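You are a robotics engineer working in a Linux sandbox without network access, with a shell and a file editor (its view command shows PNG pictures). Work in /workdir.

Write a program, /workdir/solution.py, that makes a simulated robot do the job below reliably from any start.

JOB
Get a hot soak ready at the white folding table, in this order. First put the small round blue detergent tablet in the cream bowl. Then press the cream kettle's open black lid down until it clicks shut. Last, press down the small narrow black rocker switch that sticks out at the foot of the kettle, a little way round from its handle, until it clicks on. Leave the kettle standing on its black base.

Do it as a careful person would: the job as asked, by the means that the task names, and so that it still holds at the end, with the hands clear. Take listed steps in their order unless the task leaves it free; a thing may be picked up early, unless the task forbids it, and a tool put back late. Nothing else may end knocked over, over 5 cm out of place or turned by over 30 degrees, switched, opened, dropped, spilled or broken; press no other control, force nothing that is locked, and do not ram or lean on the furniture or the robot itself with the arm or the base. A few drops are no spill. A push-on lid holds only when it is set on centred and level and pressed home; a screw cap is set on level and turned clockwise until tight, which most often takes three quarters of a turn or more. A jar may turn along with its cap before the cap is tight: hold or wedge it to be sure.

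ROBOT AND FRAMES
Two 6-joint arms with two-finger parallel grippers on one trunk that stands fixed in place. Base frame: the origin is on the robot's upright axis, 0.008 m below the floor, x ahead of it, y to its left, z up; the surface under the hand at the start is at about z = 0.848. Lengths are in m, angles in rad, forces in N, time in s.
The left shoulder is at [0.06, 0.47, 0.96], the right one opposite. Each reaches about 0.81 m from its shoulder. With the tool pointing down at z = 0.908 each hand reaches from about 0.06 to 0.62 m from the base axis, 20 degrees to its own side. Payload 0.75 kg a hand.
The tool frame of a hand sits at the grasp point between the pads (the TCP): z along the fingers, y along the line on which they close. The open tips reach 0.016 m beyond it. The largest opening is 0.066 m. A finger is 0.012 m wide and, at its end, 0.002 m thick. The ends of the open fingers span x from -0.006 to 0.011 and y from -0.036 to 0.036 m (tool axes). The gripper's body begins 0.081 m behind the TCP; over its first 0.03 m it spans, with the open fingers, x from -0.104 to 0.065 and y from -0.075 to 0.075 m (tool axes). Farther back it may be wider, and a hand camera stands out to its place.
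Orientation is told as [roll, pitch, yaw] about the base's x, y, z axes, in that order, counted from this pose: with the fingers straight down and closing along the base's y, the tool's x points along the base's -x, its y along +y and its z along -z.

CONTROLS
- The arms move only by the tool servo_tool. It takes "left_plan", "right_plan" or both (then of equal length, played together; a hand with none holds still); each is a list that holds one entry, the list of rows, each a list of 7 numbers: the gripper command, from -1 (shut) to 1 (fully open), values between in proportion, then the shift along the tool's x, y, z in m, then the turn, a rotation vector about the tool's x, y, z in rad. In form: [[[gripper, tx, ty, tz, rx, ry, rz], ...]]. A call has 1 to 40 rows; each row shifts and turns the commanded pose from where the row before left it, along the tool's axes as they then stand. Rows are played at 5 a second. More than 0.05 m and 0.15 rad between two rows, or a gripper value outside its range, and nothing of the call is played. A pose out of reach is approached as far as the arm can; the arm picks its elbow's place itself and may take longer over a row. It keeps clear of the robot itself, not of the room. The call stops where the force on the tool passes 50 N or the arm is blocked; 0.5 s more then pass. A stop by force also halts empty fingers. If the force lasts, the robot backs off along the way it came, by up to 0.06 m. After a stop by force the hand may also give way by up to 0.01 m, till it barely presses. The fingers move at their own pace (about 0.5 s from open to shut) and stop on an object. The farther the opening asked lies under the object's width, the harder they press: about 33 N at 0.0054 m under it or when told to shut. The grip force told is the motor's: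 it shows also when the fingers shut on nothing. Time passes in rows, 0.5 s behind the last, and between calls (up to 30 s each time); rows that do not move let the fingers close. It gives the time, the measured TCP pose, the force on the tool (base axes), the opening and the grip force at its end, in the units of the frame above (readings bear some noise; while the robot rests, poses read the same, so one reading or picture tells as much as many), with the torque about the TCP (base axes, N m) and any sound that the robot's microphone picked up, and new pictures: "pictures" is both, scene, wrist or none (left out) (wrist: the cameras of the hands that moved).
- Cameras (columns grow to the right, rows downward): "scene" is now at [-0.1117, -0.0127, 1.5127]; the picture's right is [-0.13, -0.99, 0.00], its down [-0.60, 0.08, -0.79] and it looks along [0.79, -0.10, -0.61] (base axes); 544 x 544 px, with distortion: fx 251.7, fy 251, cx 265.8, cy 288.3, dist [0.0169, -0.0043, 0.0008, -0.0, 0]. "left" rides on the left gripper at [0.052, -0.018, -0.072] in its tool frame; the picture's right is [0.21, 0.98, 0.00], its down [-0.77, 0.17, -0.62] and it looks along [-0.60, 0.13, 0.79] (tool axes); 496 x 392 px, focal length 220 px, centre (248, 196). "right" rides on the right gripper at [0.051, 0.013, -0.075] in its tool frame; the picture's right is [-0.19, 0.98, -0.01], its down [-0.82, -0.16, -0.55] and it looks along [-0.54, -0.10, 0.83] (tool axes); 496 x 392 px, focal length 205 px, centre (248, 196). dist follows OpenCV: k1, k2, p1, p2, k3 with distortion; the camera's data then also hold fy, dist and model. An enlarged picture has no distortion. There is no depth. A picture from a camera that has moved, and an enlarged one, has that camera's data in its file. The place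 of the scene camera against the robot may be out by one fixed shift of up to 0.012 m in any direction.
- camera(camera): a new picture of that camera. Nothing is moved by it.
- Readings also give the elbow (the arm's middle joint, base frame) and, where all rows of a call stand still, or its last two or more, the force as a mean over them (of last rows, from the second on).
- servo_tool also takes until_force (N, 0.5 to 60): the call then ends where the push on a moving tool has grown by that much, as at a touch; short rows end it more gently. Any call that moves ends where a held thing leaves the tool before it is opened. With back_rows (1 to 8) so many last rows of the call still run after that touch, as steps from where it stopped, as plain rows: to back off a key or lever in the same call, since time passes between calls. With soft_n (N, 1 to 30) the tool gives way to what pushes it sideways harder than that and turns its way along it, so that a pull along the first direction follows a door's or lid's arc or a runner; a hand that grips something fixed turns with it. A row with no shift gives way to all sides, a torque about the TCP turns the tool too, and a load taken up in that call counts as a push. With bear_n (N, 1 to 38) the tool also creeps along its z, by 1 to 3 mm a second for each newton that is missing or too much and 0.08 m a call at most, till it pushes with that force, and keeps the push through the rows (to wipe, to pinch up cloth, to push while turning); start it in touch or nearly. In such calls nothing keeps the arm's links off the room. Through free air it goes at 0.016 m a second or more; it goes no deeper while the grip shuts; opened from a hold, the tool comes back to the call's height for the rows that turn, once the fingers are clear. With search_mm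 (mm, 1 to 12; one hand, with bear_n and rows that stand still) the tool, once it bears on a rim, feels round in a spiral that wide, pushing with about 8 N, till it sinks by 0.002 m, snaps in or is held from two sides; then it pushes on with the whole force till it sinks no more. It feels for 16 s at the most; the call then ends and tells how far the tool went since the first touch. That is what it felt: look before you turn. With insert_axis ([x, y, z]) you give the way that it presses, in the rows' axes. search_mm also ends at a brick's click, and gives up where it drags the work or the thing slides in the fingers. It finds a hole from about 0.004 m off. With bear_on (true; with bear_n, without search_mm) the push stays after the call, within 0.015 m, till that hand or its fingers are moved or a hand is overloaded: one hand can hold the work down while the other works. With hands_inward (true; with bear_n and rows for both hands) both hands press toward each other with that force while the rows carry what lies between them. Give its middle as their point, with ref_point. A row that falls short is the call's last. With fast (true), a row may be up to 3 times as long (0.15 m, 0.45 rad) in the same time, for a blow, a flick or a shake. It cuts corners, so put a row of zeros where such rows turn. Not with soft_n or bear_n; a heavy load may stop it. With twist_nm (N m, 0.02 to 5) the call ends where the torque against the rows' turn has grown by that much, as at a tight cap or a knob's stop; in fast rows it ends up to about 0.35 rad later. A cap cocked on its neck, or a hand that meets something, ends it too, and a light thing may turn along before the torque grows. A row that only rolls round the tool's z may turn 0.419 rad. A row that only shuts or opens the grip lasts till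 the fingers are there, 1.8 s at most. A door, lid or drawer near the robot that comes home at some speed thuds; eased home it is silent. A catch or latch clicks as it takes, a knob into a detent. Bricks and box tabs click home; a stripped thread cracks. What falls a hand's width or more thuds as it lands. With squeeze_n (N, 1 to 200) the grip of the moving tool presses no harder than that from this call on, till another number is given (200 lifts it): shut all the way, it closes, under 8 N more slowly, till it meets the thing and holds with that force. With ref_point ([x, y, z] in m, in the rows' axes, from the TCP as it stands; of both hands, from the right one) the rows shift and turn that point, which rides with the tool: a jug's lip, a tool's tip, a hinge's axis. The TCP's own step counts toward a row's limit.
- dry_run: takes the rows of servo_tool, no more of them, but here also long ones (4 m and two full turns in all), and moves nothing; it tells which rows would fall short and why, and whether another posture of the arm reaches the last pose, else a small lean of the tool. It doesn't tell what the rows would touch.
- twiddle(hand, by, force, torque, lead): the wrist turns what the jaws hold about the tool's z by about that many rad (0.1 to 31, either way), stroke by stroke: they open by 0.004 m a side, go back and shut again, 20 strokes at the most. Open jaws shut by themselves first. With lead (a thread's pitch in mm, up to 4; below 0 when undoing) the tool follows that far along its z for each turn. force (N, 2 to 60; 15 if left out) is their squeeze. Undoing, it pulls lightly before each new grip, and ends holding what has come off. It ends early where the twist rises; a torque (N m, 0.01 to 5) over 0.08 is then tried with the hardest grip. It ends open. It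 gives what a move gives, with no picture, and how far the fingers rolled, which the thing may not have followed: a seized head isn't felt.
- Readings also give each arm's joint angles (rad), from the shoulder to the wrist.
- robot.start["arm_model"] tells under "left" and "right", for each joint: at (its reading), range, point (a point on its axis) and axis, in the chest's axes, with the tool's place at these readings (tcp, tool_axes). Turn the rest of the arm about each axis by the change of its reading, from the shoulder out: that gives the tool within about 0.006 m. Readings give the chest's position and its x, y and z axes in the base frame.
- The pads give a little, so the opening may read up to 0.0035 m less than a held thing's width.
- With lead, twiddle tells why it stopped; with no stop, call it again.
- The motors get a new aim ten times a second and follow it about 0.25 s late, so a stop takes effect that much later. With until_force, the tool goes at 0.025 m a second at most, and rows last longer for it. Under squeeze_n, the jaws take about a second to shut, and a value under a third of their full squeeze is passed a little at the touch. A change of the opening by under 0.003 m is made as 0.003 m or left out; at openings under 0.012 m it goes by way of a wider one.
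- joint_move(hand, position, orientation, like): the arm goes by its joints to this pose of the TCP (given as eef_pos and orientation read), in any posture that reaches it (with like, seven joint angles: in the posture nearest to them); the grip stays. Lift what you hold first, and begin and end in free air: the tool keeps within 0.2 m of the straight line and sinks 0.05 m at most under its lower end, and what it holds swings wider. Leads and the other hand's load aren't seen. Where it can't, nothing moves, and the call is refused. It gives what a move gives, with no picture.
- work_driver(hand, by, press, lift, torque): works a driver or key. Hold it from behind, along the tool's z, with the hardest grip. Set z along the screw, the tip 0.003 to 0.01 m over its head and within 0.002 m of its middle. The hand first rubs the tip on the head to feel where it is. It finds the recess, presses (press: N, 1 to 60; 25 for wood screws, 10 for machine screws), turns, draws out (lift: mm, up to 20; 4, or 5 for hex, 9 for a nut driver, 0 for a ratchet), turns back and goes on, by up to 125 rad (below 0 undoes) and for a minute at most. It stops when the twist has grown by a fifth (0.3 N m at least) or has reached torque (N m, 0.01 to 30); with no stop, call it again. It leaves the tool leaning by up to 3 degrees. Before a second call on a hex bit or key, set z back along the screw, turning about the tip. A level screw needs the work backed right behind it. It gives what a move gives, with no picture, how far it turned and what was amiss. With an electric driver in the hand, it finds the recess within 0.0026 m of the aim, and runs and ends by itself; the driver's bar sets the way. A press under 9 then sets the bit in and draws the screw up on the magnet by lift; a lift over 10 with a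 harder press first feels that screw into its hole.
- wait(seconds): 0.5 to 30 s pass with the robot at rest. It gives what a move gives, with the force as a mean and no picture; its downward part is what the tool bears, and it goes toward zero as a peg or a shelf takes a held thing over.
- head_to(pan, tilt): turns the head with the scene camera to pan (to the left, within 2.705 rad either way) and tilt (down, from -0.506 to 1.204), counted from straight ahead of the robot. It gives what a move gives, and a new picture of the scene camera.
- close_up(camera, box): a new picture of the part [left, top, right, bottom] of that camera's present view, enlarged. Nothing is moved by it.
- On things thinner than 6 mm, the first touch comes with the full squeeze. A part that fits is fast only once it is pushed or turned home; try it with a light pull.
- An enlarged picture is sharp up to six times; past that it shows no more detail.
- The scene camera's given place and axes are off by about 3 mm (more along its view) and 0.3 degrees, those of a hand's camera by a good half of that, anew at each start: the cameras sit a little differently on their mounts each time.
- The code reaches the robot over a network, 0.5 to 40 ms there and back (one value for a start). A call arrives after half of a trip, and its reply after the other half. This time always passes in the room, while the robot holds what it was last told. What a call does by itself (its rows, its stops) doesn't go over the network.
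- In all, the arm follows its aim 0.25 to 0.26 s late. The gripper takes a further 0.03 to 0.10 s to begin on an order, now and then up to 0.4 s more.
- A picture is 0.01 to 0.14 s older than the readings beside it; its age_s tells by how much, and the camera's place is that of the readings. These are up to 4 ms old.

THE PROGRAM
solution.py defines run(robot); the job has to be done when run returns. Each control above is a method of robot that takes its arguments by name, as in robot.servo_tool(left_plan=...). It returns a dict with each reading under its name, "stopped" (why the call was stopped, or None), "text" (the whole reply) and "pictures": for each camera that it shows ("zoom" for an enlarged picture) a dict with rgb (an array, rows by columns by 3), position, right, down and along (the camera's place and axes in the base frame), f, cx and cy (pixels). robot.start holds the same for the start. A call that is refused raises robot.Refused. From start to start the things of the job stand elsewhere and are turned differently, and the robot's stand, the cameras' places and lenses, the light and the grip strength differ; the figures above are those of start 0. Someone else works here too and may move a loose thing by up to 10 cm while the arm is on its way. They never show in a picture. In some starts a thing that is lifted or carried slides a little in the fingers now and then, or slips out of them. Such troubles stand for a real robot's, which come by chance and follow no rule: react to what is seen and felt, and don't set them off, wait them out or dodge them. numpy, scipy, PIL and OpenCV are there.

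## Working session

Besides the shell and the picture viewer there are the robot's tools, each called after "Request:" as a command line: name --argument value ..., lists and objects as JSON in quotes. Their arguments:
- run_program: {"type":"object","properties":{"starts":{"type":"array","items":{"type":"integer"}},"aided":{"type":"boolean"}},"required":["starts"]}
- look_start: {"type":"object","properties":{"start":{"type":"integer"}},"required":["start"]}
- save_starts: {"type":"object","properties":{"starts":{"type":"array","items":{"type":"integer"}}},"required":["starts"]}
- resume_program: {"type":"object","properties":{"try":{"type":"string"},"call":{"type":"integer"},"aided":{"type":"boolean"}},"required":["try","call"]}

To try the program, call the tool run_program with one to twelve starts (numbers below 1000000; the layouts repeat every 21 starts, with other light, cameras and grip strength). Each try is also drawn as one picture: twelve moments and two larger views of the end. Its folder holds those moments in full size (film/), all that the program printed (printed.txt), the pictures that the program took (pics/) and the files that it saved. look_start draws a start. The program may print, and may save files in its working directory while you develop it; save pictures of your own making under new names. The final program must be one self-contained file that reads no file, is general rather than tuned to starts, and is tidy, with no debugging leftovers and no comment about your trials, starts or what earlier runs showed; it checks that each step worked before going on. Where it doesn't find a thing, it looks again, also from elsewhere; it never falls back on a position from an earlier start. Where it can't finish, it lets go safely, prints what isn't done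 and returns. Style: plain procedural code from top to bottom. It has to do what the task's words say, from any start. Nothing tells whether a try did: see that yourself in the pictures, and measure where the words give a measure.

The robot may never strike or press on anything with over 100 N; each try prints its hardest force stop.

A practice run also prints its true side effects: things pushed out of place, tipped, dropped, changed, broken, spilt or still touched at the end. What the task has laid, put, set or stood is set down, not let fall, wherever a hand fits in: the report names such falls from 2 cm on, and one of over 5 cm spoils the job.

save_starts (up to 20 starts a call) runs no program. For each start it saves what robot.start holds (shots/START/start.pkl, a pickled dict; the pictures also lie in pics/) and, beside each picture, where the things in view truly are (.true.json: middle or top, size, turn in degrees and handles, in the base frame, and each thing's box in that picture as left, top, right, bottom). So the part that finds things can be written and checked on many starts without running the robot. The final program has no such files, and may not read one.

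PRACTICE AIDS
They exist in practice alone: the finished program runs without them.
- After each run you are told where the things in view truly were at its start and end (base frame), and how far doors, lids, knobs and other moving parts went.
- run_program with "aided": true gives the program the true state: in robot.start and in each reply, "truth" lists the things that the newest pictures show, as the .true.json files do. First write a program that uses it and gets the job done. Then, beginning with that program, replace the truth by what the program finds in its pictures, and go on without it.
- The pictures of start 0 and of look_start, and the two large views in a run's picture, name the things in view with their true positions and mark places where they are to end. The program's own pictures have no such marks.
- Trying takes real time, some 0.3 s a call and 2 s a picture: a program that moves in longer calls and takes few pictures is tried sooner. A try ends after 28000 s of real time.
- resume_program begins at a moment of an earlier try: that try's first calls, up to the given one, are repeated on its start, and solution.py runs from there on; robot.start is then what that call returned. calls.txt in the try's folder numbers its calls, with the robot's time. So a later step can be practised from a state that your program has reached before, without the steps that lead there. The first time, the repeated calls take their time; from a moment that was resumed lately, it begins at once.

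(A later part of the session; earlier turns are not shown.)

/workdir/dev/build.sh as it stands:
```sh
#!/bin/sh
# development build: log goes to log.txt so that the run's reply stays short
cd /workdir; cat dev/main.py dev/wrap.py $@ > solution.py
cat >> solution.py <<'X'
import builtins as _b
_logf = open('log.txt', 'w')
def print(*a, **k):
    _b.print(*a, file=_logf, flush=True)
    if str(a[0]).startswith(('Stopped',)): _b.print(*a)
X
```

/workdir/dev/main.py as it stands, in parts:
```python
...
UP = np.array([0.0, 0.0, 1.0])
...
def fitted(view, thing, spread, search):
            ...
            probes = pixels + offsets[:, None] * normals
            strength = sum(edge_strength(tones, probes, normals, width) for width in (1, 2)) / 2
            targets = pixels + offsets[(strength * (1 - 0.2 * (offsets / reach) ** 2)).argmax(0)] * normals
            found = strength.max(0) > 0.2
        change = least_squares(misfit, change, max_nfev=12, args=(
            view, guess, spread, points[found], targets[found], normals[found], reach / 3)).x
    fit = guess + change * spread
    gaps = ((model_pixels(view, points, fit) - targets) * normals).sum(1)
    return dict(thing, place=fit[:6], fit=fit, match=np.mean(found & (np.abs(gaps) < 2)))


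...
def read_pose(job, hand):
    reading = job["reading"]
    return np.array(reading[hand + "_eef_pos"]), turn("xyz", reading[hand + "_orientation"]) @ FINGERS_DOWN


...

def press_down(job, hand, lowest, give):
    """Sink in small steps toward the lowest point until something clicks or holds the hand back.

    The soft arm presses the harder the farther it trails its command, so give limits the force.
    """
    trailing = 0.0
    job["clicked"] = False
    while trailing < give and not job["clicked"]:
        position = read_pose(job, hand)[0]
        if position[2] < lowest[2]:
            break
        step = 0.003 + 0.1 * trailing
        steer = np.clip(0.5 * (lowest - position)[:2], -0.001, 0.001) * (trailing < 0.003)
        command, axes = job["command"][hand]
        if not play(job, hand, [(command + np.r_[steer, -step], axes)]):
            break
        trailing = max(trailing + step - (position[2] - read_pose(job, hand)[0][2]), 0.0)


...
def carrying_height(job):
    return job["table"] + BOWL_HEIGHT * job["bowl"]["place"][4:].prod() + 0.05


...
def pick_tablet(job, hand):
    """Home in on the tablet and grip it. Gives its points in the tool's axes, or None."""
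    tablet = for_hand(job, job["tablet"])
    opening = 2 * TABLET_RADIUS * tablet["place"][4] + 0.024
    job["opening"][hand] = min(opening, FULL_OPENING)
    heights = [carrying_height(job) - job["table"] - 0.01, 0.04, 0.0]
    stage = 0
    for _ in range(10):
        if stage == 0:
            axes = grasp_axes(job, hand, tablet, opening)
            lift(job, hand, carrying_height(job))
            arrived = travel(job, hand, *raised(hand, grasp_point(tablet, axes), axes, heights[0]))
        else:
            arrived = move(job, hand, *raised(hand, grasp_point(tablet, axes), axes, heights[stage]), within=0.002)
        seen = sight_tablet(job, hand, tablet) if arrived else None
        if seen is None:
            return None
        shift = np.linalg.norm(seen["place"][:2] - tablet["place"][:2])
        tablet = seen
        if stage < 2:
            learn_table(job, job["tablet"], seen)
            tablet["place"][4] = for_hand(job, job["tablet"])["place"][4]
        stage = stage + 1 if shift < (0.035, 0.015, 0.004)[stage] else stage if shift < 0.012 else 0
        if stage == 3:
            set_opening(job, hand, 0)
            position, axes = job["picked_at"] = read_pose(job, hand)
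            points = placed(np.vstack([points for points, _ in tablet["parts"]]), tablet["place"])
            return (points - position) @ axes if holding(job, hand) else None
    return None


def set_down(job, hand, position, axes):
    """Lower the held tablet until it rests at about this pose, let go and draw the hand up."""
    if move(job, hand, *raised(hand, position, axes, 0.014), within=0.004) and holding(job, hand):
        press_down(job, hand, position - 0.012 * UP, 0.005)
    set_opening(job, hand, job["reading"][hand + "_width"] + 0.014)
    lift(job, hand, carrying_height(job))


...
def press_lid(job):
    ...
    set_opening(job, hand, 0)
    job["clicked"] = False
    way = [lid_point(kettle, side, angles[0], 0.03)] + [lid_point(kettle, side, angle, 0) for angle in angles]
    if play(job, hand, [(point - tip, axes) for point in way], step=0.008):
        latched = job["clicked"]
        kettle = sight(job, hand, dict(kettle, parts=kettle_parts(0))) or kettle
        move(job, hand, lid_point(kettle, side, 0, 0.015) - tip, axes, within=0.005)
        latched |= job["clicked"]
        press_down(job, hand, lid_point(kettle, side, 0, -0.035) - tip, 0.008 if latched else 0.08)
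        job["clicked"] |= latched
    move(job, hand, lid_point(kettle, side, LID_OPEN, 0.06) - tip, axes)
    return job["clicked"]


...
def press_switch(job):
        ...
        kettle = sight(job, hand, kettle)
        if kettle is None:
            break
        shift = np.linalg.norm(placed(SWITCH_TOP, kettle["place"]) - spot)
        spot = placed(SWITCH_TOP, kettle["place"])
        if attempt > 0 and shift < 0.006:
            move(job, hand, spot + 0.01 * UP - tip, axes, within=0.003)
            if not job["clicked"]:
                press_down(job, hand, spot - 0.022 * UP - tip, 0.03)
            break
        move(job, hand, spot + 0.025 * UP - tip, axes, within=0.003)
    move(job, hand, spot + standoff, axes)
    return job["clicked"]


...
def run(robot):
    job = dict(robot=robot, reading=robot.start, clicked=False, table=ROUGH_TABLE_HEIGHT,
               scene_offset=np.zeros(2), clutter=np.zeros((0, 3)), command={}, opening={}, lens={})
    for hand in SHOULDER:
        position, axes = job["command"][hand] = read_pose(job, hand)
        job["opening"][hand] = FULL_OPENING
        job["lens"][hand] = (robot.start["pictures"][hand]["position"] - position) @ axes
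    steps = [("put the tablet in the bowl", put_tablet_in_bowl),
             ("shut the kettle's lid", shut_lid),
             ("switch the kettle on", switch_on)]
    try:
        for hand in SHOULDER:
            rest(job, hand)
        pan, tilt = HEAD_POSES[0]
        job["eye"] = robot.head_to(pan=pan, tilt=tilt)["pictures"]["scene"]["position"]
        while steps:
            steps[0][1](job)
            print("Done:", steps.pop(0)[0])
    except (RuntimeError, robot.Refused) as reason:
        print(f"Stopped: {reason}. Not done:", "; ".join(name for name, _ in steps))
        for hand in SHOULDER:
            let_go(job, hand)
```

```bash
cd /workdir && sed -n 305,535p dev/main.py
```

```text
def blue_spot(view, table):
    """Where the blue patch on pale ground lies that is most like a tablet in size."""
    count, labels, stats, centres = cv2.connectedComponentsWithStats((view["blue"] > 0.4).astype(np.uint8))
    best, best_score = None, 0.0
    for label in range(1, count):
        spot = on_level(view, centres[label], table + 0.012)[0]
        ray = spot - view["position"]
        full_area = np.pi * (TABLET_RADIUS * view["f"]) ** 2 * np.linalg.norm(ray) / (ray @ view["along"]) ** 3
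        size = stats[label, cv2.CC_STAT_AREA] / full_area
        if not 0.04 < size < 3 or not all(low < at < high for at, (low, high) in zip(spot, WORK_AREA)):
            continue
        ground = view["pale"][grown(labels == label, 6) & ~grown(labels == label, 2)].mean()
        if ground > 0.35 and ground * min(size, 1 / size) > best_score:
            best, best_score = np.r_[spot[:2], table], ground * min(size, 1 / size)
    return best


def fit_tablet(view, spot, scale, spread):
    """The tablet at this spot, lying whichever way suits the picture best."""
    best, best_score = None, 0.45
    for tipped, yaw in [(0, 0), (np.pi, 0)] + [(np.pi / 2, yaw) for yaw in np.arange(12) * np.pi / 6]:
        tablet = dict(parts=tablet_parts(tipped), colour="blue", place=np.r_[spot, yaw, scale, 1],
                      on_edge=tipped == np.pi / 2)
        tablet = fitted(view, tablet, spread, 24)
        score = overlap(view, tablet, tablet["fit"])
        if score > best_score and tablet["match"] > 0.5:
            best, best_score = tablet, score
        if best_score > 0.85:
            break
    return best


def find_tablet(job, view):
    spot = blue_spot(view, job["table"])
    if spot is None:
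        return None
    return fit_tablet(scene_close_up(job, view, spot, 0.1), spot, 1, [0.02, 0.02, 0, 0.2, 0.1, 0.04])


def find_clutter(job, view):
    """Points on the low things of strong colour that lie about on the table."""
    other = (~view["pale"]).astype(np.uint8)
    other[grown(view["blue"] > 0.4, 2)] = 0
    for points, _ in job["kettle"]["parts"]:
        fill(other, project(view, placed(points, job["kettle"]["place"])), 1)
    count, labels, stats, _ = cv2.connectedComponentsWithStats(other)
    clutter = [np.zeros((0, 3))]
    for label in range(1, count):
        if stats[label, cv2.CC_STAT_AREA] >= 6:
            points = on_level(view, np.argwhere(labels == label)[:, ::-1], job["table"] + 0.018)
            if np.ptp(points, axis=0).max() < 0.2:
                clutter.append(points)
    return np.vstack(clutter)


def look_for(job, name, finder):
    """Find a thing with the scene camera; failing that, with the arms away and the head turned."""
    thing = finder(job, scene_view(job))
    for pan, tilt in HEAD_POSES[::-1]:
        if thing is None:
            for hand in SHOULDER:
                rest(job, hand)
            job["robot"].head_to(pan=pan, tilt=tilt)
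            thing = finder(job, scene_view(job))
    if thing is None:
        raise RuntimeError(f"the {name} is nowhere to be seen")
    job[name] = thing
    return thing


def rescaled(job, thing, table):
    """What the scene camera saw, moved along its line of sight onto a table of this height."""
    place = thing["place"].copy()
    ratio = (job["eye"][2] - table) / (job["eye"][2] - place[2])
    place[:3] = job["eye"] + ratio * (place[:3] - job["eye"])
    place[4] *= ratio
    return dict(thing, place=place)


def for_hand(job, thing):
    """Where a thing that the scene camera saw is expected by the arm's readings."""
    thing = rescaled(job, thing, job["table"])
    thing["place"][:2] += job["scene_offset"]
    return thing


def sight(job, hand, thing):
    """The thing as the hand's own camera sees it, or None where it isn't about there."""
    seen = fitted(hand_view(job, hand), thing, [0.012, 0.012, 0.008, 0.01, 0, 0], 50)
    near = np.linalg.norm(seen["place"][:3] - thing["place"][:3]) < 0.04
    return seen if near and seen["match"] > 0.5 else None


def sight_tablet(job, hand, tablet):
    view = hand_view(job, hand)
    spot = blue_spot(view, tablet["place"][2])
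    if spot is None:
        return None
    return fit_tablet(view, spot, tablet["place"][4], [0.05, 0.05, 0.02, 0.2, 0, 0])


# ---------------------------------------------------------------- choosing poses

def bearing(hand, point):
    return np.arctan2(point[1] - SHOULDER[hand][1], point[0] - SHOULDER[hand][0])


def nearest_hand(*points):
    return min(SHOULDER, key=lambda hand: max(np.linalg.norm(point - SHOULDER[hand]) for point in points))


def reaching_axes(hand, points, heading, least_lean=0.0):
    """Tool axes leaning toward the heading just enough to reach all these points, or None."""
    for lean in np.arange(least_lean, np.radians(70), 0.01):
        axes = turn("yz", [-lean, heading]) @ FINGERS_DOWN
        wrists = np.array(points) - WRIST_TO_TCP * axes[:, 2]
        if np.linalg.norm(wrists - SHOULDER[hand], axis=1).max() < WRIST_REACH:
            return axes
    return None


def obstacles(job):
    """A search tree of points on everything that the hand has to keep off."""
    points = [job["clutter"] + np.r_[job["scene_offset"], 0], np.zeros((1, 3))]
    if "kettle" in job:
        lid = job["kettle"]["parts"][2][0]
        handle = block((-0.09, -0.115, -0.138), (-0.01, 0.01), np.arange(0.04, 0.21, 0.02))
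        shape = np.vstack([cone(0.091, 0.02, 0.064, 0.22, 12), lid, handle, SWITCH_TOP])
        points.append(placed(shape, for_hand(job, job["kettle"])["place"]))
    if "bowl" in job:
        wall = cone(BOWL_FOOT, 0, BOWL_RADIUS, BOWL_HEIGHT, 12)
        points.append(placed(wall, for_hand(job, job["bowl"])["place"]))
    return cKDTree(np.vstack(points))


def clearance(job, tree, hand, position, axes, opening):
    """The gap between the obstacles and the hand with its forearm, both taken as rows of balls."""
    lens, side = job["lens"][hand], opening / 2
    rods = [([0.02, lens[1], -0.083, 0.005], [*lens[:2], -0.08, 0.005]),
            ([*(lens + [0.003, 0, -0.004]), 0.012], [*(lens + [0.008, 0, -0.01]), 0.012]),
            ([0.018, -0.065, -0.093, 0.012], [0.018, 0.065, -0.093, 0.012]),
            ([-0.018, -0.065, -0.093, 0.012], [-0.018, 0.065, -0.093, 0.012]),
            ([-0.1, 0, -0.13, 0.03], [0, 0, -0.14, 0.035])]
    for sign in (1, -1):
        for edge in (0.018, -0.016):
            rods.append(([0.0025 + edge / 5, sign * (side + 0.001), 0.014, 0.003],
                         [edge, sign * (side + 0.009), -0.04, 0.01]))
    balls = np.vstack([np.linspace(start, end, 7) for start, end in rods])
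    wrist = position - WRIST_TO_TCP * axes[:, 2]
    forearm = np.linspace(wrist, (wrist + SHOULDER[hand]) / 2, 7)
    return min((tree.query(balls[:, :3] @ axes.T + position)[0] - balls[:, 3]).min(),
               tree.query(forearm)[0].min() - 0.04)


def blend(start, end, share):
    """The pose this far from one pose to another."""
    swing = Rotation.from_matrix(start[1].T @ end[1]).as_rotvec()
    return start[0] + share * (end[0] - start[0]), start[1] @ Rotation.from_rotvec(share * swing).as_matrix()


def grasp_point(tablet, axes):
    """The TCP's place with the fingertips round the tablet, a little above the table."""
    height = 0.012 if tablet["on_edge"] else 0.004
    pads = FINGERTIP - [0, 0, 0.005]
    return tablet["place"][:3] + (height + 0.005) * UP - axes @ pads


def grasp_axes(job, hand, tablet, opening):
    """The way to hold the hand that keeps it farthest from the tablet's neighbours."""
    foot, tree = tablet["place"][:3], obstacles(job)
    swings = np.radians(np.arange(-90, 91, 15))
    if tablet["on_edge"]:
        swings = (tablet["place"][3] - bearing(hand, foot)) % (np.pi / 2) - np.array([0, np.pi / 2])
    best, best_score = None, -np.inf
    for swing in swings:
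        axes = reaching_axes(hand, [foot + 0.02 * UP, foot + 0.06 * UP], bearing(hand, foot) + swing)
        if axes is not None:
            gap = min(clearance(job, tree, hand, grasp_point(tablet, axes) + height * UP, axes, opening)
                      for height in (0, 0.03, 0.06))
            score = min(gap, 0.03) - 0.004 * abs(swing) - 0.02 * np.arccos(-axes[2, 2])
            if score > best_score:
                best, best_score = axes, score
    if best is None:
        raise RuntimeError("the tablet is out of reach")
    return best


def release_pose(job, hand, bowl, held, opening):
    """The TCP's place from the bowl's foot, and its axes, with the held tablet on the bowl's floor."""
    foot, tree = bowl["place"][:3], obstacles(job)
    spots = np.vstack([ring(0, 0, 1), ring(0.008, 0, 8), ring(0.015, 0, 12), ring(0.021, 0, 12)])
    best, best_score = None, -np.inf
    for spot in spots:
        for swing in np.radians([0, -20, 20, -45, 45, -80, 80]):
            axes = reaching_axes(hand, [foot + spot + 0.03 * UP], bearing(hand, foot) + swing)
            if axes is None:
                continue
            tablet = held @ axes.T
            position = foot + spot + np.r_[-tablet[:, :2].mean(0), BOWL_FLOOR - tablet[:, 2].min()]
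            gap = min(clearance(job, tree, hand, position, axes, opening), tree.query(tablet + position)[0].min())
            score = min(gap, 0.02) - 0.002 * abs(swing) - 0.05 * np.linalg.norm(spot)
            if score > best_score:
                best, best_score = (position - foot, axes), score
    if best is None:
        raise RuntimeError("the bowl is out of reach")
    return best


def raised(hand, position, axes, height):
    """The pose so far above this one, leaning further where the arm's reach calls for it."""
    position = position + height * UP
    sideways = np.cross(position - SHOULDER[hand], UP)
    step = Rotation.from_rotvec(0.01 * sideways / np.linalg.norm(sideways)).as_matrix()
    for _ in range(60):
        if np.linalg.norm(position - WRIST_TO_TCP * axes[:, 2] - SHOULDER[hand]) > WRIST_REACH + 0.003:
            axes = step @ axes
    return position, axes


# ---------------------------------------------------------------- moving

def read_pose(job, hand):
    reading = job["reading"]
    return np.array(reading[hand + "_eef_pos"]), turn("xyz", reading[hand + "_orientation"]) @ FINGERS_DOWN


def play(job, hand, poses, step=0.03, **options):
    """Lead the hand's command through these poses. Tells whether it ran without a stop."""
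    grip = 2 * job["opening"][hand] / FULL_OPENING - 1
    rows, last = [], job["command"][hand]
```

```bash
cd /workdir && cat runs/007_start0/log.txt | cut -c1-220
```

```text
3 find_kettle black: [ 0.5726 -0.0183  0.84   -0.0007  1.0265  1.0024] turn [0. 0. 0.] match 0.88 lid 1.4 edge None ERR sw [17. -4. -7.] hinge [14. -2. -2.]
5 find_bowl cream: [ 0.5298 -0.2969  0.84    0.      1.0238  1.007 ] turn [0. 0. 0.] match 0.69 lid 0.0 edge None ERR [12. -9. -8.] size [0.14, 0.14, 0.076]
7 find_tablet blue: [ 0.3469 -0.4078  0.84    0.027   0.9848  0.9759] turn [0. 0. 0.] match 0.88 lid 0.0 edge False ERR [  9. -13.  -8.] size [0.035, 0.033, 0.017]
    9   4.4 r travel<pick_tablet<put_table [ 0.3493 -0.4093  0.9824] err [-0. -2.  4.] lean 0 fz 6.6 w 0.057 [81.8, 0.0]
10 sight_tablet blue: [ 0.3305 -0.3821  0.8519 -0.0068  0.9848  1.    ] turn [-1.2  1.5  0. ] match 1.00 lid 0.0 edge False ERR [-8. 13.  4.] size [0.035, 0.033, 0.017]
   11   6.2 r move<pick_tablet<put_tablet_ [ 0.3343 -0.3807  0.9119] err [ 1. -1.  4.] lean 1 fz 7.1 w 0.057 tab-tcp [  4. -14. -55.] foot 0.848 tilt 0 [81.8, 0.0]
12 sight_tablet blue: [ 0.333  -0.3905  0.8472  0.0286  0.9672  1.    ] turn [ 0.3 -0.1 -0.1] match 0.97 lid 0.0 edge False ERR [-5.  5. -1.] size [0.035, 0.033, 0.017]
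   13   7.6 r move<pick_tablet<put_tablet_ [ 0.3362 -0.3874  0.8682] err [2. 1. 5.] lean 1 fz 7.1 w 0.057 tab-tcp [  2.  -8. -11.] foot 0.848 tilt 0 [81.8, 0.0]
   14   8.4 r move<pick_tablet<put_tablet_ [ 0.3365 -0.389   0.8667] err [3. 2. 4.] lean 1 fz 11.1 w 0.0572 tab-tcp [  2.  -6. -10.] foot 0.848 tilt 0 [81.8, 0.0]
15 sight_tablet blue: [ 0.3387 -0.3966  0.8465 -0.0299  0.9741  1.    ] turn [-1.5 -4.   0.1] match 0.92 lid 0.0 edge False ERR [ 1. -2. -2.] size [0.035, 0.033, 0.017]
   16   9.2 r move<pick_tablet<put_tablet_ [ 0.3374 -0.3915  0.8665] err [-1.  7.  5.] lean 1 fz 8.6 w 0.0582 tab-tcp [  1.  -4. -10.] foot 0.848 tilt 0 [81.8, 0.0]
   17   9.9 r move<pick_tablet<put_tablet_ [ 0.3385 -0.3921  0.8663] err [-3. 11.  4.] lean 1 fz 9.1 w 0.0588 tab-tcp [-1. -3. -9.] foot 0.848 tilt 0 [81.8, 0.0]
   18  10.7 r move<pick_tablet<put_tablet_ [ 0.3404 -0.3962  0.8663] err [-4. 11.  4.] lean 1 fz 8.8 w 0.0588 tab-tcp [-2.  1. -9.] foot 0.848 tilt 0 [81.8, 0.0]
19 sight_tablet blue: [ 0.3398 -0.3958  0.8476  0.0072  0.9741  1.    ] turn [-1.9 -4.5 -0. ] match 0.95 lid 0.0 edge False ERR [ 2. -1. -0.] size [0.035, 0.033, 0.017]
   20  13.5 r set_opening<pick_tablet<put_ [ 0.3425 -0.4011  0.8654] err [-2.  6.  3.] lean 1 fz 8.6 w 0.0344 tab-tcp [-2. -3. -8.] foot 0.848 tilt 0 [81.8, 0.0]
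release_pose [-0.002   0.0011  0.0221] lean 0.0 R 0.492 gap 0.0144
   21  15.7 r move<lift<place_tablet<put_t [ 0.3437 -0.4072  0.9641] err [-1. -0. -8.] lean 1 fz -9.4 w 0.0342 tab-tcp [-1. -6. -9.] foot 0.946 tilt 2 [81.8, 0.0]
   22  19.0 r travel<place_tablet<put_tabl [ 0.5114 -0.2822  0.9757] err [-0. -2.  0.] lean 0 fz -5.4 w 0.0342 tab-tcp [ -0.  -1. -10.] foot 0.957 tilt 2 [81.8, 0.0]
24 find_bowl cream: [ 0.5296 -0.2965  0.8472  0.      1.021   0.9207] turn [0. 0. 0.] match 0.56 lid 0.0 edge None ERR [12. -9. -1.] size [0.14, 0.14, 0.076]
25 sight cream: [ 0.517  -0.291   0.8412  0.0004  1.0128  1.007 ] turn [-4.4 -1.7 -0.5] match 1.00 lid 0.0 edge None ERR [-1. -3. -7.] size [0.14, 0.14, 0.076]
   26  21.3 r move<set_down<place_tablet<p [ 0.5164 -0.2868  0.8807] err [1. 1. 3.] lean 0 fz 5.3 w 0.0342 tab-tcp [ -1.  -0. -10.] foot 0.862 tilt 2 [81.8, 0.0]
   27  22.0 r press_down<set_down<place_ta [ 0.5162 -0.2878  0.8775] err [1. 1. 3.] lean 0 fz 6.4 w 0.0342 tab-tcp [-1. -0. -9.] foot 0.859 tilt 2 [81.8, 0.0]
   28  22.8 r press_down<set_down<place_ta [ 0.5162 -0.2891  0.8748] err [2. 0. 4.] lean 0 fz 5.9 w 0.0342 tab-tcp [-1.  0. -9.] foot 0.857 tilt 2 [81.8, 0.0]
   29  23.5 r press_down<set_down<place_ta [ 0.515  -0.2894  0.8715] err [1. 0. 3.] lean 0 fz 5.4 w 0.0342 tab-tcp [ -1.   0. -10.] foot 0.853 tilt 2 [81.8, 0.0]
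   30  24.2 r press_down<set_down<place_ta [ 0.5148 -0.2896  0.8702] err [1. 0. 5.] lean 0 fz 9.6 w 0.0342 tab-tcp [-1.  1. -9.] foot 0.852 tilt 2 [81.8, 0.0]
   31  24.9 r press_down<set_down<place_ta [ 0.5156 -0.2893  0.8703] err [2. 1. 8.] lean 0 fz 14.9 w 0.0342 tab-tcp [-2.  0. -9.] foot 0.852 tilt 2 [81.8, 0.0]
   32  26.1 r set_opening<set_down<place_t [ 0.5176 -0.2912  0.8706] err [ 4. -1.  9.] lean 1 fz 15.7 w 0.0478 tab-tcp [ -4.   4. -11.] foot 0.852 tilt 0 [81.8, 0.0]
   33  28.0 r move<lift<set_down<place_tab [ 0.5139 -0.2932  0.9468] err [  0.  -3. -20.] lean 2 fz -8.7 w 0.0482 [81.8, 0.0]
   34  28.9 r move<lift<set_down<place_tab [ 0.5183 -0.2912  0.9793] err [  1.  -3. -16.] lean 2 fz -6.9 w 0.0482 [81.8, 0.0]
35 sight_tablet blue: [ 0.5019 -0.282   0.8565  0.002   0.9741  1.    ] turn [-0.5  1.6 -0. ] match 1.00 lid 0.0 edge False ERR [-9.  7.  4.] size [0.035, 0.033, 0.017]
35 place_tablet -> True
   36  32.0 r travel<rest<let_go<put_table [ 0.3042 -0.4687  1.1564] err [ 4.  1. -4.] lean 0 fz 5.4 w 0.0482 [81.8, 0.0]
Done: put the tablet in the bowl
38 find_kettle black: [ 0.5653 -0.0183  0.8472 -0.0008  1.0157  1.0022] turn [0. 0. 0.] match 0.88 lid 1.4 edge None ERR sw [10. -5. -0.] hinge [ 7. -2.  3.]
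   39  36.3 r travel<press_lid<shut_lid<ru [ 0.3845 -0.0446  1.1652] err [-2. -3. -4.] lean 47 fz -6.8 w 0.066 [81.8, 0.0]
40 sight black: [ 0.5703 -0.0243  0.8401  0.0008  1.0157  1.0022] turn [-2.5 -6.5  1.6] match 0.79 lid 1.4 edge None ERR sw [ 15. -11.  -7.] hinge [12. -8. -4.]
   41  40.3 r set_opening<press_lid<shut_l [ 0.3858 -0.0405  1.1663] err [-0.  1. -3.] lean 48 fz 5.1 w 0.0 [81.8, 0.0]
   42  46.5 r press_lid<shut_lid<run<run<< [ 0.5571 -0.0601  1.1132] err [-2.  0. -4.] lean 47 fz -8.3 w 0.0 [2.8, 0.0]
43 sight black: [ 0.5673 -0.0289  0.8438  0.003   1.0157  1.0022] turn [-6.6 -0.9 -3.3] match 0.76 lid 1.4 edge None ERR sw [ 12. -16.  -3.] hinge [  9. -13.  -0.]
   44  47.5 r move<press_lid<shut_lid<run< [ 0.5701 -0.0657  1.1023] err [-2. -0. -5.] lean 47 fz -7.6 w 0.0 [2.8, 0.0]
   45  48.3 r press_down<press_lid<shut_li [ 0.5713 -0.0648  1.1035] err [-1.  0. -1.] lean 48 fz 8.2 w 0.0 [2.8, 0.0]
   46  49.1 r press_down<press_lid<shut_li [ 0.5716 -0.0647  1.099 ] err [-0.  0. -2.] lean 48 fz 5.1 w 0.0 [2.8, 0.0]
   47  49.8 r press_down<press_lid<shut_li [ 0.5719 -0.0648  1.0941] err [ 0.  0. -3.] lean 48 fz 7.4 w 0.0 [2.8, 0.0]
   48  50.6 r press_down<press_lid<shut_li [ 0.5733 -0.0644  1.0898] err [ 2.  1. -4.] lean 48 fz 12.3 w 0.0 [1.3, 0.0]
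   49  51.3 r press_down<press_lid<shut_li [ 0.573  -0.0649  1.0881] err [ 3.  1. -3.] lean 48 fz 14.0 w 0.0 [-0.0, 0.0] HEARD:click
   50  54.0 r move<press_lid<shut_lid<run< [ 0.4403 -0.0605  1.1465] err [  6.   5. -17.] lean 47 fz 5.1 w 0.0 [-0.0, 0.0]
   51  54.9 r move<press_lid<shut_lid<run< [ 0.4364 -0.0659  1.1551] err [  5.   5. -23.] lean 46 fz -7.3 w 0.0 [-0.0, 0.0]
51 press_lid -> True
   52  58.5 r travel<rest<shut_lid<run<run [ 0.3047 -0.4674  1.1587] err [ 5.  3. -1.] lean 0 fz 6.3 w 0.0 [-0.0, 0.0]
54 find_kettle black: [ 0.5654 -0.0184  0.8472 -0.0013  1.017   1.0025] turn [0. 0. 0.] match 0.90 lid 0.0 edge None ERR sw [10. -5.  0.] hinge [ 7. -2.  3.]
Done: shut the kettle's lid
   55  63.3 l set_opening<press_switch<swi [0.3002 0.4699 1.1579] err [0. 0. 0.] lean 0 fz -1.5 w 0.0 [-0.0, 0.0]
   56  67.1 l travel<press_switch<switch_o [0.4704 0.126  0.982 ] err [-2.  5. -3.] lean 34 fz 0.4 w 0.0 [-0.0, 0.0]
57 sight black: [ 0.5609 -0.0149  0.8433  0.0011  1.017   1.0025] turn [ 3.9 -1.5 -3.2] match 0.87 lid 0.0 edge None ERR sw [ 5. -1. -4.] hinge [ 3.  1. -0.]
   58  68.7 l move<press_switch<switch_on< [0.4983 0.0916 0.9254] err [-1.  4. -3.] lean 34 fz 1.5 w 0.0 [-0.0, 0.0]
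59 sight black: [ 0.5595 -0.0141  0.8459  0.0037  1.017   1.0025] turn [ 3.9 -1.5 -3.6] match 0.94 lid 0.0 edge None ERR sw [ 4. -1. -1.] hinge [1. 2. 2.]
   60  69.6 l move<press_switch<switch_on< [0.5001 0.0899 0.9188] err [3. 1. 3.] lean 35 fz 6.5 w 0.0 [-0.0, 0.0]
   61  70.3 l move<press_switch<switch_on< [0.4957 0.0936 0.908 ] err [ 2.  2. -2.] lean 34 fz 3.9 w 0.0 [-0.0, 0.0]
   62  71.1 l move<press_switch<switch_on< [0.4948 0.0945 0.9072] err [ 0.  3. -8.] lean 34 fz -0.8 w 0.0 [-0.0, 0.0]
   63  71.8 l move<press_switch<switch_on< [0.4957 0.0938 0.9102] err [ -0.   4. -10.] lean 34 fz -1.8 w 0.0 [-0.0, 0.0]
   64  72.5 l press_down<press_switch<swit [0.4957 0.0933 0.911 ] err [-1.  4. -7.] lean 34 fz 1.0 w 0.0 [-0.0, 0.0]
   65  73.3 l press_down<press_switch<swit [0.4966 0.0925 0.9122] err [ 0.  3. -2.] lean 34 fz 3.3 w 0.0 [-0.0, 0.0]
   66  74.0 l press_down<press_switch<swit [0.4978 0.0916 0.9118] err [2. 2. 1.] lean 35 fz 5.9 w 0.0 [-0.0, 0.0]
   67  74.7 l press_down<press_switch<swit [0.4983 0.0909 0.9081] err [2. 1. 2.] lean 35 fz 6.1 w 0.0 [-0.0, 0.0]
   68  75.5 l press_down<press_switch<swit [0.4984 0.0907 0.9057] err [2. 1. 4.] lean 35 fz 7.9 w 0.0 [-0.0, 0.3]
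   69  76.2 l press_down<press_switch<swit [0.4989 0.0904 0.9044] err [3. 1. 7.] lean 36 fz 10.0 w 0.0 [-0.0, 1.6]
   70  76.9 l press_down<press_switch<swit [0.4987 0.0907 0.8969] err [2. 1. 4.] lean 35 fz 8.4 w 0.0 [-0.0, 14.0] HEARD:click
   71  78.8 l move<press_switch<switch_on< [0.4745 0.111  0.9587] err [  2.   1. -21.] lean 33 fz -4.8 w 0.0 [-0.0, 14.0]
   72  79.8 l move<press_switch<switch_on< [0.4728 0.1125 0.9802] err [  1.   1. -25.] lean 32 fz -7.9 w 0.0 [-0.0, 14.0]
72 press_switch -> True
   73  83.3 l travel<rest<switch_on<run<ru [0.3041 0.467  1.1534] err [ 4. -3. -7.] lean 1 fz -6.3 w 0.0 [-0.0, 14.0]
75 find_kettle black: [ 0.5656 -0.0183  0.8472 -0.0014  1.0182  1.0008] turn [0. 0. 0.] match 0.84 lid 0.0 edge None ERR sw [ 9. -5. 11.] hinge [ 7. -2.  3.]
77 lamp_lit -> True
Done: switch the kettle on
cpu 4.2
```

```bash
cd /workdir && cp dev/main.py dev/main_v1.py && python - <<'E'
import re
s = open('dev/main.py').read()
def rep(a, b, n=1):
    global s
    assert s.count(a) == n, (a, s.count(a))
    s = s.replace(a, b)
rep('''    return dict(thing, place=fit[:6], fit=fit, match=np.mean(found & (np.abs(gaps) < 2)))''',
    '''    return dict(thing, place=fit[:6], fit=fit, eye=view["position"], match=np.mean(found & (np.abs(gaps) < 2)))''')
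rep('''    place = thing["place"].copy()
    ratio = (job["eye"][2] - table) / (job["eye"][2] - place[2])
    place[:3] = job["eye"] + ratio * (place[:3] - job["eye"])''',
'''    place, eye = thing["place"].copy(), thing["eye"]
    ratio = (eye[2] - table) / (eye[2] - place[2])
    place[:3] = eye + ratio * (place[:3] - eye)''')
rep('''        job["eye"] = robot.head_to(pan=pan, tilt=tilt)["pictures"]["scene"]["position"]''',
    '''        robot.head_to(pan=pan, tilt=tilt)''')
rep('''    height = 0.012 if tablet["on_edge"] else 0.004''', '''    height = 0.012 if tablet["on_edge"] else 0.006''')
rep('''    heights = [carrying_height(job) - job["table"] - 0.01, 0.04, 0.0]
    stage = 0
    for _ in range(10):''', '''    heights = [carrying_height(job) - job["table"] - 0.01, 0.05, 0.022, 0.0]
    stage = 0
    for _ in range(14):''')
rep('''        if stage < 2:
            learn_table''', '''        if stage < 3:
            learn_table''')
rep('''        stage = stage + 1 if shift < (0.035, 0.015, 0.004)[stage] else stage if shift < 0.012 else 0
        if stage == 3:''', '''        stage = stage + 1 if shift < (0.035, 0.02, 0.007, 0.006)[stage] else min(stage, 2) if shift < 0.015 else 0
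        if stage == 4:''')
rep('''heights[stage]), within=0.002)''', '''heights[stage]), within=0.003)''')
rep('''def press_down(job, hand, lowest, give):
    """Sink in small steps toward the lowest point until something clicks or holds the hand back.

    The soft arm presses the harder the farther it trails its command, so give limits the force.
    """
    trailing = 0.0
    job["clicked"] = False
    while trailing < give and not job["clicked"]:
        position = read_pose(job, hand)[0]
        if position[2] < lowest[2]:
            break''', '''def press_down(job, hand, lowest, force, give=0.15):
    """Sink in small steps toward the lowest point, until something clicks or holds the hand back.

    It is held back once it presses with this force, or trails its command by this give.
    """
    trailing = 0.0
    job["clicked"] = False
    while trailing < give and not job["clicked"]:
        position = read_pose(job, hand)[0]
        if position[2] < lowest[2] or job["reading"][hand + "_contact_force"][2] > force:
            break''')
rep('''press_down(job, hand, position - 0.012 * UP, 0.005)''', '''press_down(job, hand, position - 0.012 * UP, 25, give=0.004)''')
rep('''- tip, 0.008 if latched else 0.08)''', '''- tip, 12 if latched else 45)''')
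rep('''spot - 0.022 * UP - tip, 0.03)''', '''spot - 0.022 * UP - tip, 25)''')
open('dev/main.py', 'w').write(s)
E
sh dev/build.sh && python -c "import ast;ast.parse(open('solution.py').read())"
```

```text
(no output)
```

Request:
run_program --starts '[1,2,3,4,5,6]' --aided true

```text
start 1: the program ran to its end; ended at 81 s after 79 calls; force stops 0; side effects: none; picture: runs/008_start1/film.png
truly, at the start (base frame, m): detergent tablet middle [0.363, -0.361, 0.852], turned -151.0 degrees; kettle lid middle [0.497, 0.051, 1.115], turned to 81.8 degrees (shut 0.0, open 82.0); kettle switch middle [0.492, 0.148, 0.881], turned to -0.0 degrees (shut 0.0, open 14.0); flat basin stopper middle [0.306, -0.153, 0.857], turned 92.0 degrees; starch bowl middle [0.501, -0.195, 0.88], turned 127.0 degrees
truly, at the end (base frame, m): detergent tablet middle [0.504, -0.193, 0.855], turned -141.0 degrees; kettle lid middle [0.554, 0.058, 1.057], turned to -0.0 degrees (shut 0.0, open 82.0); kettle switch middle [0.472, 0.13, 0.872], turned to 14.0 degrees (shut 0.0, open 14.0); starch bowl middle [0.501, -0.195, 0.88], turned 127.0 degrees; flat basin stopper middle [0.306, -0.153, 0.857], turned 92.0 degrees
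truly, parts that move: kettle lid turns from 0 (shut) to 82 (open) degrees: 81.8 at the start, -0 to 81.8 on the way, -0 at the end; kettle switch turns from 0 (shut) to 14 (open) degrees: -0 at the start, -0 to 14 on the way, 14 at the end

start 2: the program ran to its end; ended at 95 s after 96 calls; force stops 0; side effects: none; picture: runs/008_start2/film.png
truly, at the start (base frame, m): detergent tablet middle [0.379, -0.501, 0.852], turned -125.0 degrees; kettle lid middle [0.504, -0.032, 1.124], turned to 81.7 degrees (shut 0.0, open 82.0); kettle switch middle [0.506, 0.068, 0.883], turned to 0.0 degrees (shut 0.0, open 14.0); starch bowl middle [0.511, -0.293, 0.882], turned 176.0 degrees; flat basin stopper middle [0.302, -0.223, 0.857], turned 88.0 degrees
truly, at the end (base frame, m): detergent tablet middle [0.514, -0.295, 0.856], turned -92.0 degrees; starch bowl top [0.511, -0.293, 0.848], turned 176.0 degrees; kettle lid middle [0.56, -0.033, 1.065], turned to -0.0 degrees (shut 0.0, open 82.0); kettle switch middle [0.549, 0.078, 0.873], turned to 14.0 degrees (shut 0.0, open 14.0); starch bowl middle [0.511, -0.293, 0.882], turned 176.0 degrees; flat basin stopper middle [0.302, -0.223, 0.857], turned 88.0 degrees
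truly, parts that move: kettle lid turns from 0 (shut) to 82 (open) degrees: 81.7 at the start, -0 to 81.7 on the way, -0 at the end; kettle switch turns from 0 (shut) to 14 (open) degrees: 0 at the start, 0 to 14 on the way, 14 at the end
solution.py:485: RuntimeWarning: invalid value encountered in arccos
  score = min(gap, 0.03) - 0.004 * abs(swing) - 0.02 * np.arccos(-axes[2, 2])

start 3: the program ran to its end; ended at 167 s after 168 calls; force stops 0; side effects: kettle was pushed out of place; picture: runs/008_start3/film.png
truly, at the start (base frame, m): detergent tablet middle [0.392, -0.419, 0.844], turned 23.0 degrees; starch bowl top [0.553, -0.291, 0.839], turned -118.0 degrees; kettle lid middle [0.516, -0.031, 1.088], turned to 81.8 degrees (shut 0.0, open 82.0); kettle switch middle [0.518, 0.059, 0.87], turned to -0.0 degrees (shut 0.0, open 14.0); flat basin stopper middle [0.307, -0.221, 0.848], turned 87.0 degrees; kettle middle [0.536, -0.032, 0.941], turned 177.0 degrees; starch bowl middle [0.554, -0.291, 0.872], turned -118.0 degrees
truly, at the end (base frame, m): detergent tablet middle [0.554, -0.297, 0.848], turned -6.0 degrees; starch bowl top [0.554, -0.289, 0.839], turned -117.0 degrees; kettle lid middle [0.565, -0.052, 1.034], turned to -0.0 degrees (shut 0.0, open 82.0); kettle switch middle [0.474, -0.098, 0.87], turned to -0.0 degrees (shut 0.0, open 14.0); flat basin stopper middle [0.307, -0.221, 0.848], turned 87.0 degrees; starch bowl middle [0.554, -0.29, 0.872], turned -117.0 degrees
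truly, parts that move: kettle lid turns from 0 (shut) to 82 (open) degrees: 81.8 at the start, -0 to 81.8 on the way, -0 at the end; kettle switch turns from 0 (shut) to 14 (open) degrees: -0 at the start, -0 to 0.7 on the way, -0 at the end
solution.py:485: RuntimeWarning: invalid value encountered in arccos
  score = min(gap, 0.03) - 0.004 * abs(swing) - 0.02 * np.arccos(-axes[2, 2])
Stopped: the switch did not come on. Not done: switch the kettle on

start 4: the program ran to its end; ended at 100 s after 104 calls; force stops 1, the hardest at 50 N; side effects: none; picture: runs/008_start4/film.png
truly, at the start (base frame, m): detergent tablet middle [0.555, -0.383, 0.854], turned 66.0 degrees; kettle lid middle [0.511, 0.037, 1.12], turned to 81.8 degrees (shut 0.0, open 82.0); kettle switch middle [0.508, 0.135, 0.884], turned to 0.0 degrees (shut 0.0, open 14.0)
truly, at the end (base frame, m): detergent tablet middle [0.581, -0.172, 0.858], turned 95.0 degrees; kettle lid middle [0.561, 0.038, 1.062], turned to -0.0 degrees (shut 0.0, open 82.0); kettle switch middle [0.509, 0.134, 0.874], turned to 14.0 degrees (shut 0.0, open 14.0)
truly, parts that move: kettle lid turns from 0 (shut) to 82 (open) degrees: 81.8 at the start, -0 to 81.8 on the way, -0 at the end; kettle switch turns from 0 (shut) to 14 (open) degrees: 0 at the start, 0 to 14 on the way, 14 at the end

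start 5: the program ran to its end; ended at 141 s after 150 calls; force stops 0; side effects: kettle base was pushed out of place; picture: runs/008_start5/film.png
truly, at the start (base frame, m): detergent tablet middle [0.294, -0.265, 0.84], turned 164.0 degrees; kettle lid middle [0.496, 0.008, 1.089], turned to 81.8 degrees (shut 0.0, open 82.0); kettle switch middle [0.496, 0.101, 0.867], turned to -0.0 degrees (shut 0.0, open 14.0); starch bowl middle [0.488, -0.265, 0.869], turned -72.0 degrees
truly, at the end (base frame, m): detergent tablet middle [0.492, -0.266, 0.844], turned 148.0 degrees; starch bowl top [0.488, -0.265, 0.835], turned -72.0 degrees; kettle lid middle [0.395, 0.051, 1.035], turned to -0.0 degrees (shut 0.0, open 82.0); kettle switch middle [0.301, 0.098, 0.867], turned to -0.0 degrees (shut 0.0, open 14.0); starch bowl middle [0.488, -0.265, 0.869], turned -72.0 degrees
truly, parts that move: kettle lid turns from 0 (shut) to 82 (open) degrees: 81.8 at the start, -0 to 81.8 on the way, -0 at the end; kettle switch turns from 0 (shut) to 14 (open) degrees: -0 at the start, -0 to 0.6 on the way, -0 at the end
Stopped: the switch did not come on. Not done: switch the kettle on

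start 6: the program ran to its end; ended at 104 s after 101 calls; force stops 0; side effects: none; picture: runs/008_start6/film.png
truly, at the start (base frame, m): detergent tablet middle [0.428, -0.336, 0.85], turned -40.0 degrees; kettle lid middle [0.5, 0.078, 1.119], turned to 81.8 degrees (shut 0.0, open 82.0); kettle switch middle [0.49, 0.176, 0.88], turned to 0.0 degrees (shut 0.0, open 14.0)
truly, at the end (base frame, m): detergent tablet middle [0.751, -0.163, 0.861], turned -51.0 degrees; kettle lid middle [0.551, 0.083, 1.06], turned to -0.0 degrees (shut 0.0, open 82.0); kettle switch middle [0.485, 0.173, 0.87], turned to 14.0 degrees (shut 0.0, open 14.0)
truly, parts that move: kettle lid turns from 0 (shut) to 82 (open) degrees: 81.8 at the start, -0 to 81.8 on the way, -0 at the end; kettle switch turns from 0 (shut) to 14 (open) degrees: 0 at the start, 0 to 14 on the way, 14 at the end
```

```bash
cd /workdir && for s in 1 3; do echo == $s; sed -n '/Done: shut/,$p' runs/008_start$s/log.txt | cut -c1-200 | head -50; done
```

```text
== 1
Done: shut the kettle's lid
   59  62.2 l set_opening<press_switch<swi [0.3045 0.4686 1.1599] err [ 5. -1. -0.] lean 0 fz 9.4 w 0.0 [-0.0, -0.0]
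   60  65.7 l travel<press_switch<switch_o [0.4402 0.1692 0.9786] err [-2.  4. -2.] lean 34 fz -2.4 w 0.0 [-0.0, -0.0]
61 sight black: [0.5597 0.0596 0.8452 0.3517 0.9985 0.9989] turn [ 2.4 -0.7  2. ] match 0.76 lid 0.0 edge None ERR sw [ 6. -3.  3.] hinge [ 3. -1.  6.]
   62  67.4 l move<press_switch<switch_on< [0.4674 0.1396 0.9254] err [-2.  4. -3.] lean 34 fz 0.4 w 0.0 [-0.0, -0.0]
63 sight black: [0.5564 0.0577 0.8461 0.3508 0.9985 0.9989] turn [ 1.9 -1.1  1.7] match 0.93 lid 0.0 edge None ERR sw [ 3. -5.  4.] hinge [-1. -3.  6.]
   64  68.3 l move<press_switch<switch_on< [0.4673 0.1345 0.9192] err [1. 0. 4.] lean 35 fz 7.0 w 0.0 [-0.0, -0.0]
   65  69.0 l move<press_switch<switch_on< [0.4637 0.1371 0.9105] err [ 1. -0.  2.] lean 35 fz 5.5 w 0.0 [-0.0, -0.0]
   66  69.8 l press_down<press_switch<swit [0.4641 0.1371 0.9085] err [ 1. -1.  3.] lean 35 fz 6.1 w 0.0 [-0.0, -0.0]
   67  70.5 l press_down<press_switch<swit [0.4644 0.1372 0.9052] err [ 1. -1.  3.] lean 35 fz 6.8 w 0.0 [-0.0, -0.0]
   68  71.3 l press_down<press_switch<swit [0.4641 0.1378 0.9022] err [ 1. -0.  3.] lean 35 fz 6.5 w 0.0 [-0.0, -0.0]
   69  72.0 l press_down<press_switch<swit [0.4649 0.1373 0.9009] err [ 2. -1.  5.] lean 35 fz 8.3 w 0.0 [-0.0, 0.2]
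   70  72.8 l press_down<press_switch<swit [0.4657 0.1362 0.9007] err [ 3. -2.  8.] lean 36 fz 10.5 w 0.0 [-0.0, 0.5]
   71  73.5 l press_down<press_switch<swit [0.4665 0.1358 0.9004] err [ 4. -3. 11.] lean 36 fz 13.7 w 0.0 [-0.0, 0.7]
   72  74.3 l press_down<press_switch<swit [0.4656 0.1369 0.8914] err [ 3. -2.  6.] lean 36 fz 9.8 w 0.0 [-0.0, 14.0] HEARD:click
   73  76.2 l move<press_switch<switch_on< [0.439  0.1588 0.9601] err [ -0.   2. -17.] lean 33 fz -8.3 w 0.0 [-0.0, 14.0]
   74  77.2 l move<press_switch<switch_on< [0.4408 0.1568 0.9801] err [ -1.   3. -20.] lean 33 fz -9.5 w 0.0 [-0.0, 14.0]
74 press_switch -> True
   75  80.5 l travel<rest<switch_on<run<ru [0.3032 0.4672 1.1546] err [ 3. -3. -5.] lean 1 fz -9.0 w 0.0 [-0.0, 14.0]
77 find_kettle black: [0.5611 0.061  0.844  0.3488 0.9983 1.0031] turn [0. 0. 0.] match 0.73 lid 0.0 edge None ERR sw [ 7. -1. 12.] hinge [4. 1. 5.]
79 lamp_lit -> True
Done: switch the kettle on
cpu 4.7
== 3
Done: shut the kettle's lid
   72  74.1 l set_opening<press_switch<swi [0.3004 0.47   1.1582] err [0. 0. 0.] lean 0 fz -1.7 w 0.0 [-0.0, -0.0]
   73  78.2 l travel<press_switch<switch_o [0.5778 0.0816 0.9701] err [-1.  4. -5.] lean 34 fz -3.2 w 0.0 [-0.0, -0.0]
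74 sight black: [ 0.5615 -0.0283  0.8273 -0.9267  0.9126  0.9918] turn [ 3.6  3.8 -0.5] match 0.65 lid 0.0 edge None ERR sw [-4.  4. -8.] hinge [-3. 10. -9.]
   75  79.9 l move<press_switch<switch_on< [0.5944 0.0734 0.9037] err [-3.  3. -5.] lean 34 fz -0.7 w 0.0 [-0.0, -0.0]
76 sight black: [ 0.5663 -0.0281  0.8207 -0.9275  0.9126  0.9918] turn [5.5 4.3 0.7] match 0.97 lid 0.0 edge None ERR sw [  1.   4. -14.] hinge [  1.  10. -16.]
   77  80.8 l move<press_switch<switch_on< [0.6019 0.073  0.8982] err [-2.  2. -5.] lean 34 fz -1.6 w 0.0 [-0.0, -0.0]
78 sight: None last match 0.00
   79  82.4 l move<press_switch<switch_on< [0.5805 0.0897 0.9305] err [  0.  -0. -28.] lean 33 fz -2.1 w 0.0 [-0.0, -0.0]
   80  83.3 l move<press_switch<switch_on< [0.5768 0.0918 0.9486] err [ -1.   0. -33.] lean 32 fz -8.4 w 0.0 [-0.0, -0.0]
80 press_switch -> False
   81  84.0 l move<lift<rest<switch_on<run [0.5769 0.0917 0.9606] err [ -1.  -0. -34.] lean 32 fz -8.8 w 0.0 [-0.0, -0.0]
   82  88.1 l travel<rest<switch_on<run<ru [0.3041 0.4664 1.1566] err [ 4. -4. -3.] lean 0 fz 7.7 w 0.0 [-0.0, -0.0]
84 find_kettle black: [ 0.5689 -0.0362  0.8417 -0.9238  0.9126  0.9916] turn [0. 0. 0.] match 0.72 lid 0.0 edge None ERR sw [ 3. -5.  7.] hinge [4. 2. 5.]
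86 lamp_lit -> False
   87  89.8 l set_opening<press_switch<swi [0.3032 0.4672 1.1568] err [ 3. -3. -3.] lean 1 fz 8.0 w 0.0 [-0.0, -0.0]
   88  93.9 l travel<press_switch<switch_o [0.5758 0.0826 0.969 ] err [-2.  5. -6.] lean 34 fz -3.2 w 0.0 [-0.0, -0.0]
89 sight black: [ 0.5621 -0.0286  0.826  -0.9227  0.9126  0.9916] turn [ 3.4  3.5 -0.9] match 0.62 lid 0.0 edge None ERR sw [-4.  2. -9.] hinge [ -3.  10. -11.]
   90  95.6 l move<press_switch<switch_on< [0.5964 0.0721 0.9032] err [-3.  3. -6.] lean 34 fz -0.2 w 0.0 [-0.0, -0.0]
91 sight black: [ 0.5615 -0.0273  0.8218 -0.9227  0.9126  0.9916] turn [6.7 6.1 0.2] match 0.75 lid 0.0 edge None ERR sw [ -4.   4. -13.] hinge [ -4.  11. -15.]
   92  96.7 l move<press_switch<switch_on< [0.5992 0.0728 0.8894] err [1. 0. 0.] lean 35 fz 7.3 w 0.0 [-0.0, 0.0]
   93  97.4 l move<press_switch<switch_on< [0.5998 0.073  0.8886] err [ 5. -2.  5.] lean 36 fz 9.7 w 0.0 [-0.0, 0.3]
   94  98.1 l move<press_switch<switch_on< [0.5974 0.075  0.8885] err [ 6. -2.  9.] lean 36 fz 10.9 w 0.0 [-0.0, 0.3]
   95  98.8 l move<press_switch<switch_on< [0.5969 0.0755 0.8884] err [ 7. -2. 14.] lean 37 fz 13.2 w 0.0 [-0.0, 0.4]
   96  99.5 l move<press_switch<switch_on< [0.5967 0.0758 0.8883] err [ 8. -2. 19.] lean 37 fz 14.4 w 0.0 [-0.0, 0.4]
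   97 100.2 l press_down<press_switch<swit [0.5968 0.0758 0.8881] err [ 9. -1. 21.] lean 37 fz 15.5 w 0.0 [-0.0, 0.5]
   98 101.0 l press_down<press_switch<swit [0.5968 0.0759 0.888 ] err [ 9. -1. 24.] lean 38 fz 17.7 w 0.0 [-0.0, 0.5]
   99 101.7 l press_down<press_switch<swit [0.5972 0.0755 0.888 ] err [10. -1. 28.] lean 38 fz 18.7 w 0.0 [-0.0, 0.5]
  100 102.4 l press_down<press_switch<swit [0.5981 0.075  0.8873] err [11. -2. 31.] lean 38 fz 20.6 w 0.0 [-0.0, 0.6]
  101 103.1 l press_down<press_switch<swit [0.5986 0.0745 0.8876] err [11. -2. 36.] lean 38 fz 20.7 w 0.0 [-0.0, 0.5]
  102 103.8 l press_down<press_switch<swit [0.5994 0.0741 0.8875] err [12. -3. 41.] lean 39 fz 23.9 w 0.0 [-0.0, 0.6]
  103 104.5 l press_down<press_switch<swit [0.6003 0.074  0.887 ] err [13. -3. 45.] lean 39 fz 24.2 w 0.0 [-0.0, 0.6]
  104 105.2 l press_down<press_switch<swit [0.6016 0.0733 0.8861] err [14. -4. 50.] lean 40 fz 26.1 w 0.0 [-0.0, 0.6]
  105 107.0 l move<press_switch<switch_on< [0.5603 0.0938 0.8893] err [  1.  -3. -15.] lean 34 fz -1.3 w 0.0 [-0.0, 0.1]
  106 108.5 l move<press_switch<switch_on< [0.5701 0.0963 0.9382] err [ -2.   1. -32.] lean 32 fz -8.0 w 0.0 [-0.0, -0.0]
  107 109.4 l move<press_switch<switch_on< [0.5745 0.0931 0.9638] err [ -0.   1. -23.] lean 33 fz -7.8 w 0.0 [-0.0, -0.0]
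107 press_switch -> False
  108 113.5 l travel<rest<switch_on<run<ru [0.3042 0.4678 1.1565] err [ 4. -2. -3.] lean 1 fz 6.7 w 0.0 [-0.0, -0.0]
110 find_kettle black: [ 0.5665 -0.0323  0.8417 -0.5355  0.9092  1.0052] turn [0. 0. 0.] match 0.67 lid 0.0 edge None ERR sw [ 1. -4.  7.] hinge [-0.  2.  7.]
112 lamp_lit -> False
  113 115.2 l set_opening<press_switch<swi [0.3038 0.4684 1.1566] err [ 4. -2. -3.] lean 1 fz 6.2 w 0.0 [-0.0, -0.0]
  114 119.4 l travel<press_switch<switch_o [0.5349 0.094  0.9683] err [-3.  4. -7.] lean 34 fz -2.0 w 0.0 [-0.0, -0.0]
115 sight black: [ 0.5594 -0.016   0.8277 -0.5367  0.9092  1.0052] turn [7.9 4.8 1.6] match 0.85 lid 0.0 edge None ERR sw [-6. 13. -7.] hinge [-7. 19. -7.]
  116 121.0 l move<press_switch<switch_on< [0.556  0.0918 0.9092] err [-2.  1. -3.] lean 34 fz 1.8 w 0.0 [-0.0, -0.0]
117 sight black: [ 0.5712 -0.0212  0.8196 -0.5389  0.9092  1.0052] turn [8.9 1.3 1.9] match 0.82 lid 0.0 edge None ERR sw [  6.   8. -15.] hinge [  5.  14. -15.]
  118 122.1 l move<press_switch<switch_on< [0.566  0.0905 0.8949] err [-3.  2. -5.] lean 34 fz 2.3 w 0.0 [-0.0, -0.0]
119 sight black: [ 0.5733 -0.0249  0.8168 -0.54    0.9092  1.0052] turn [7.4 1.1 1.4] match 0.80 lid 0.0 edge None ERR sw [  8.   4. -18.] hinge [  7.  10. -18.]
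  120 123.2 l move<press_switch<switch_on< [0.5727 0.0858 0.8892] err [0. 3. 5.] lean 35 fz 6.1 w 0.0 [-0.0, 0.2]
  121 123.9 l move<press_switch<switch_on< [0.5759 0.0836 0.8883] err [ 7.  1. 14.] lean 36 fz 13.4 w 0.0 [-0.0, 0.5]
  122 124.6 l move<press_switch<switch_on< [0.5745 0.0848 0.8871] err [12. -0. 22.] lean 38 fz 16.5 w 0.0 [-0.0, 0.5]
```

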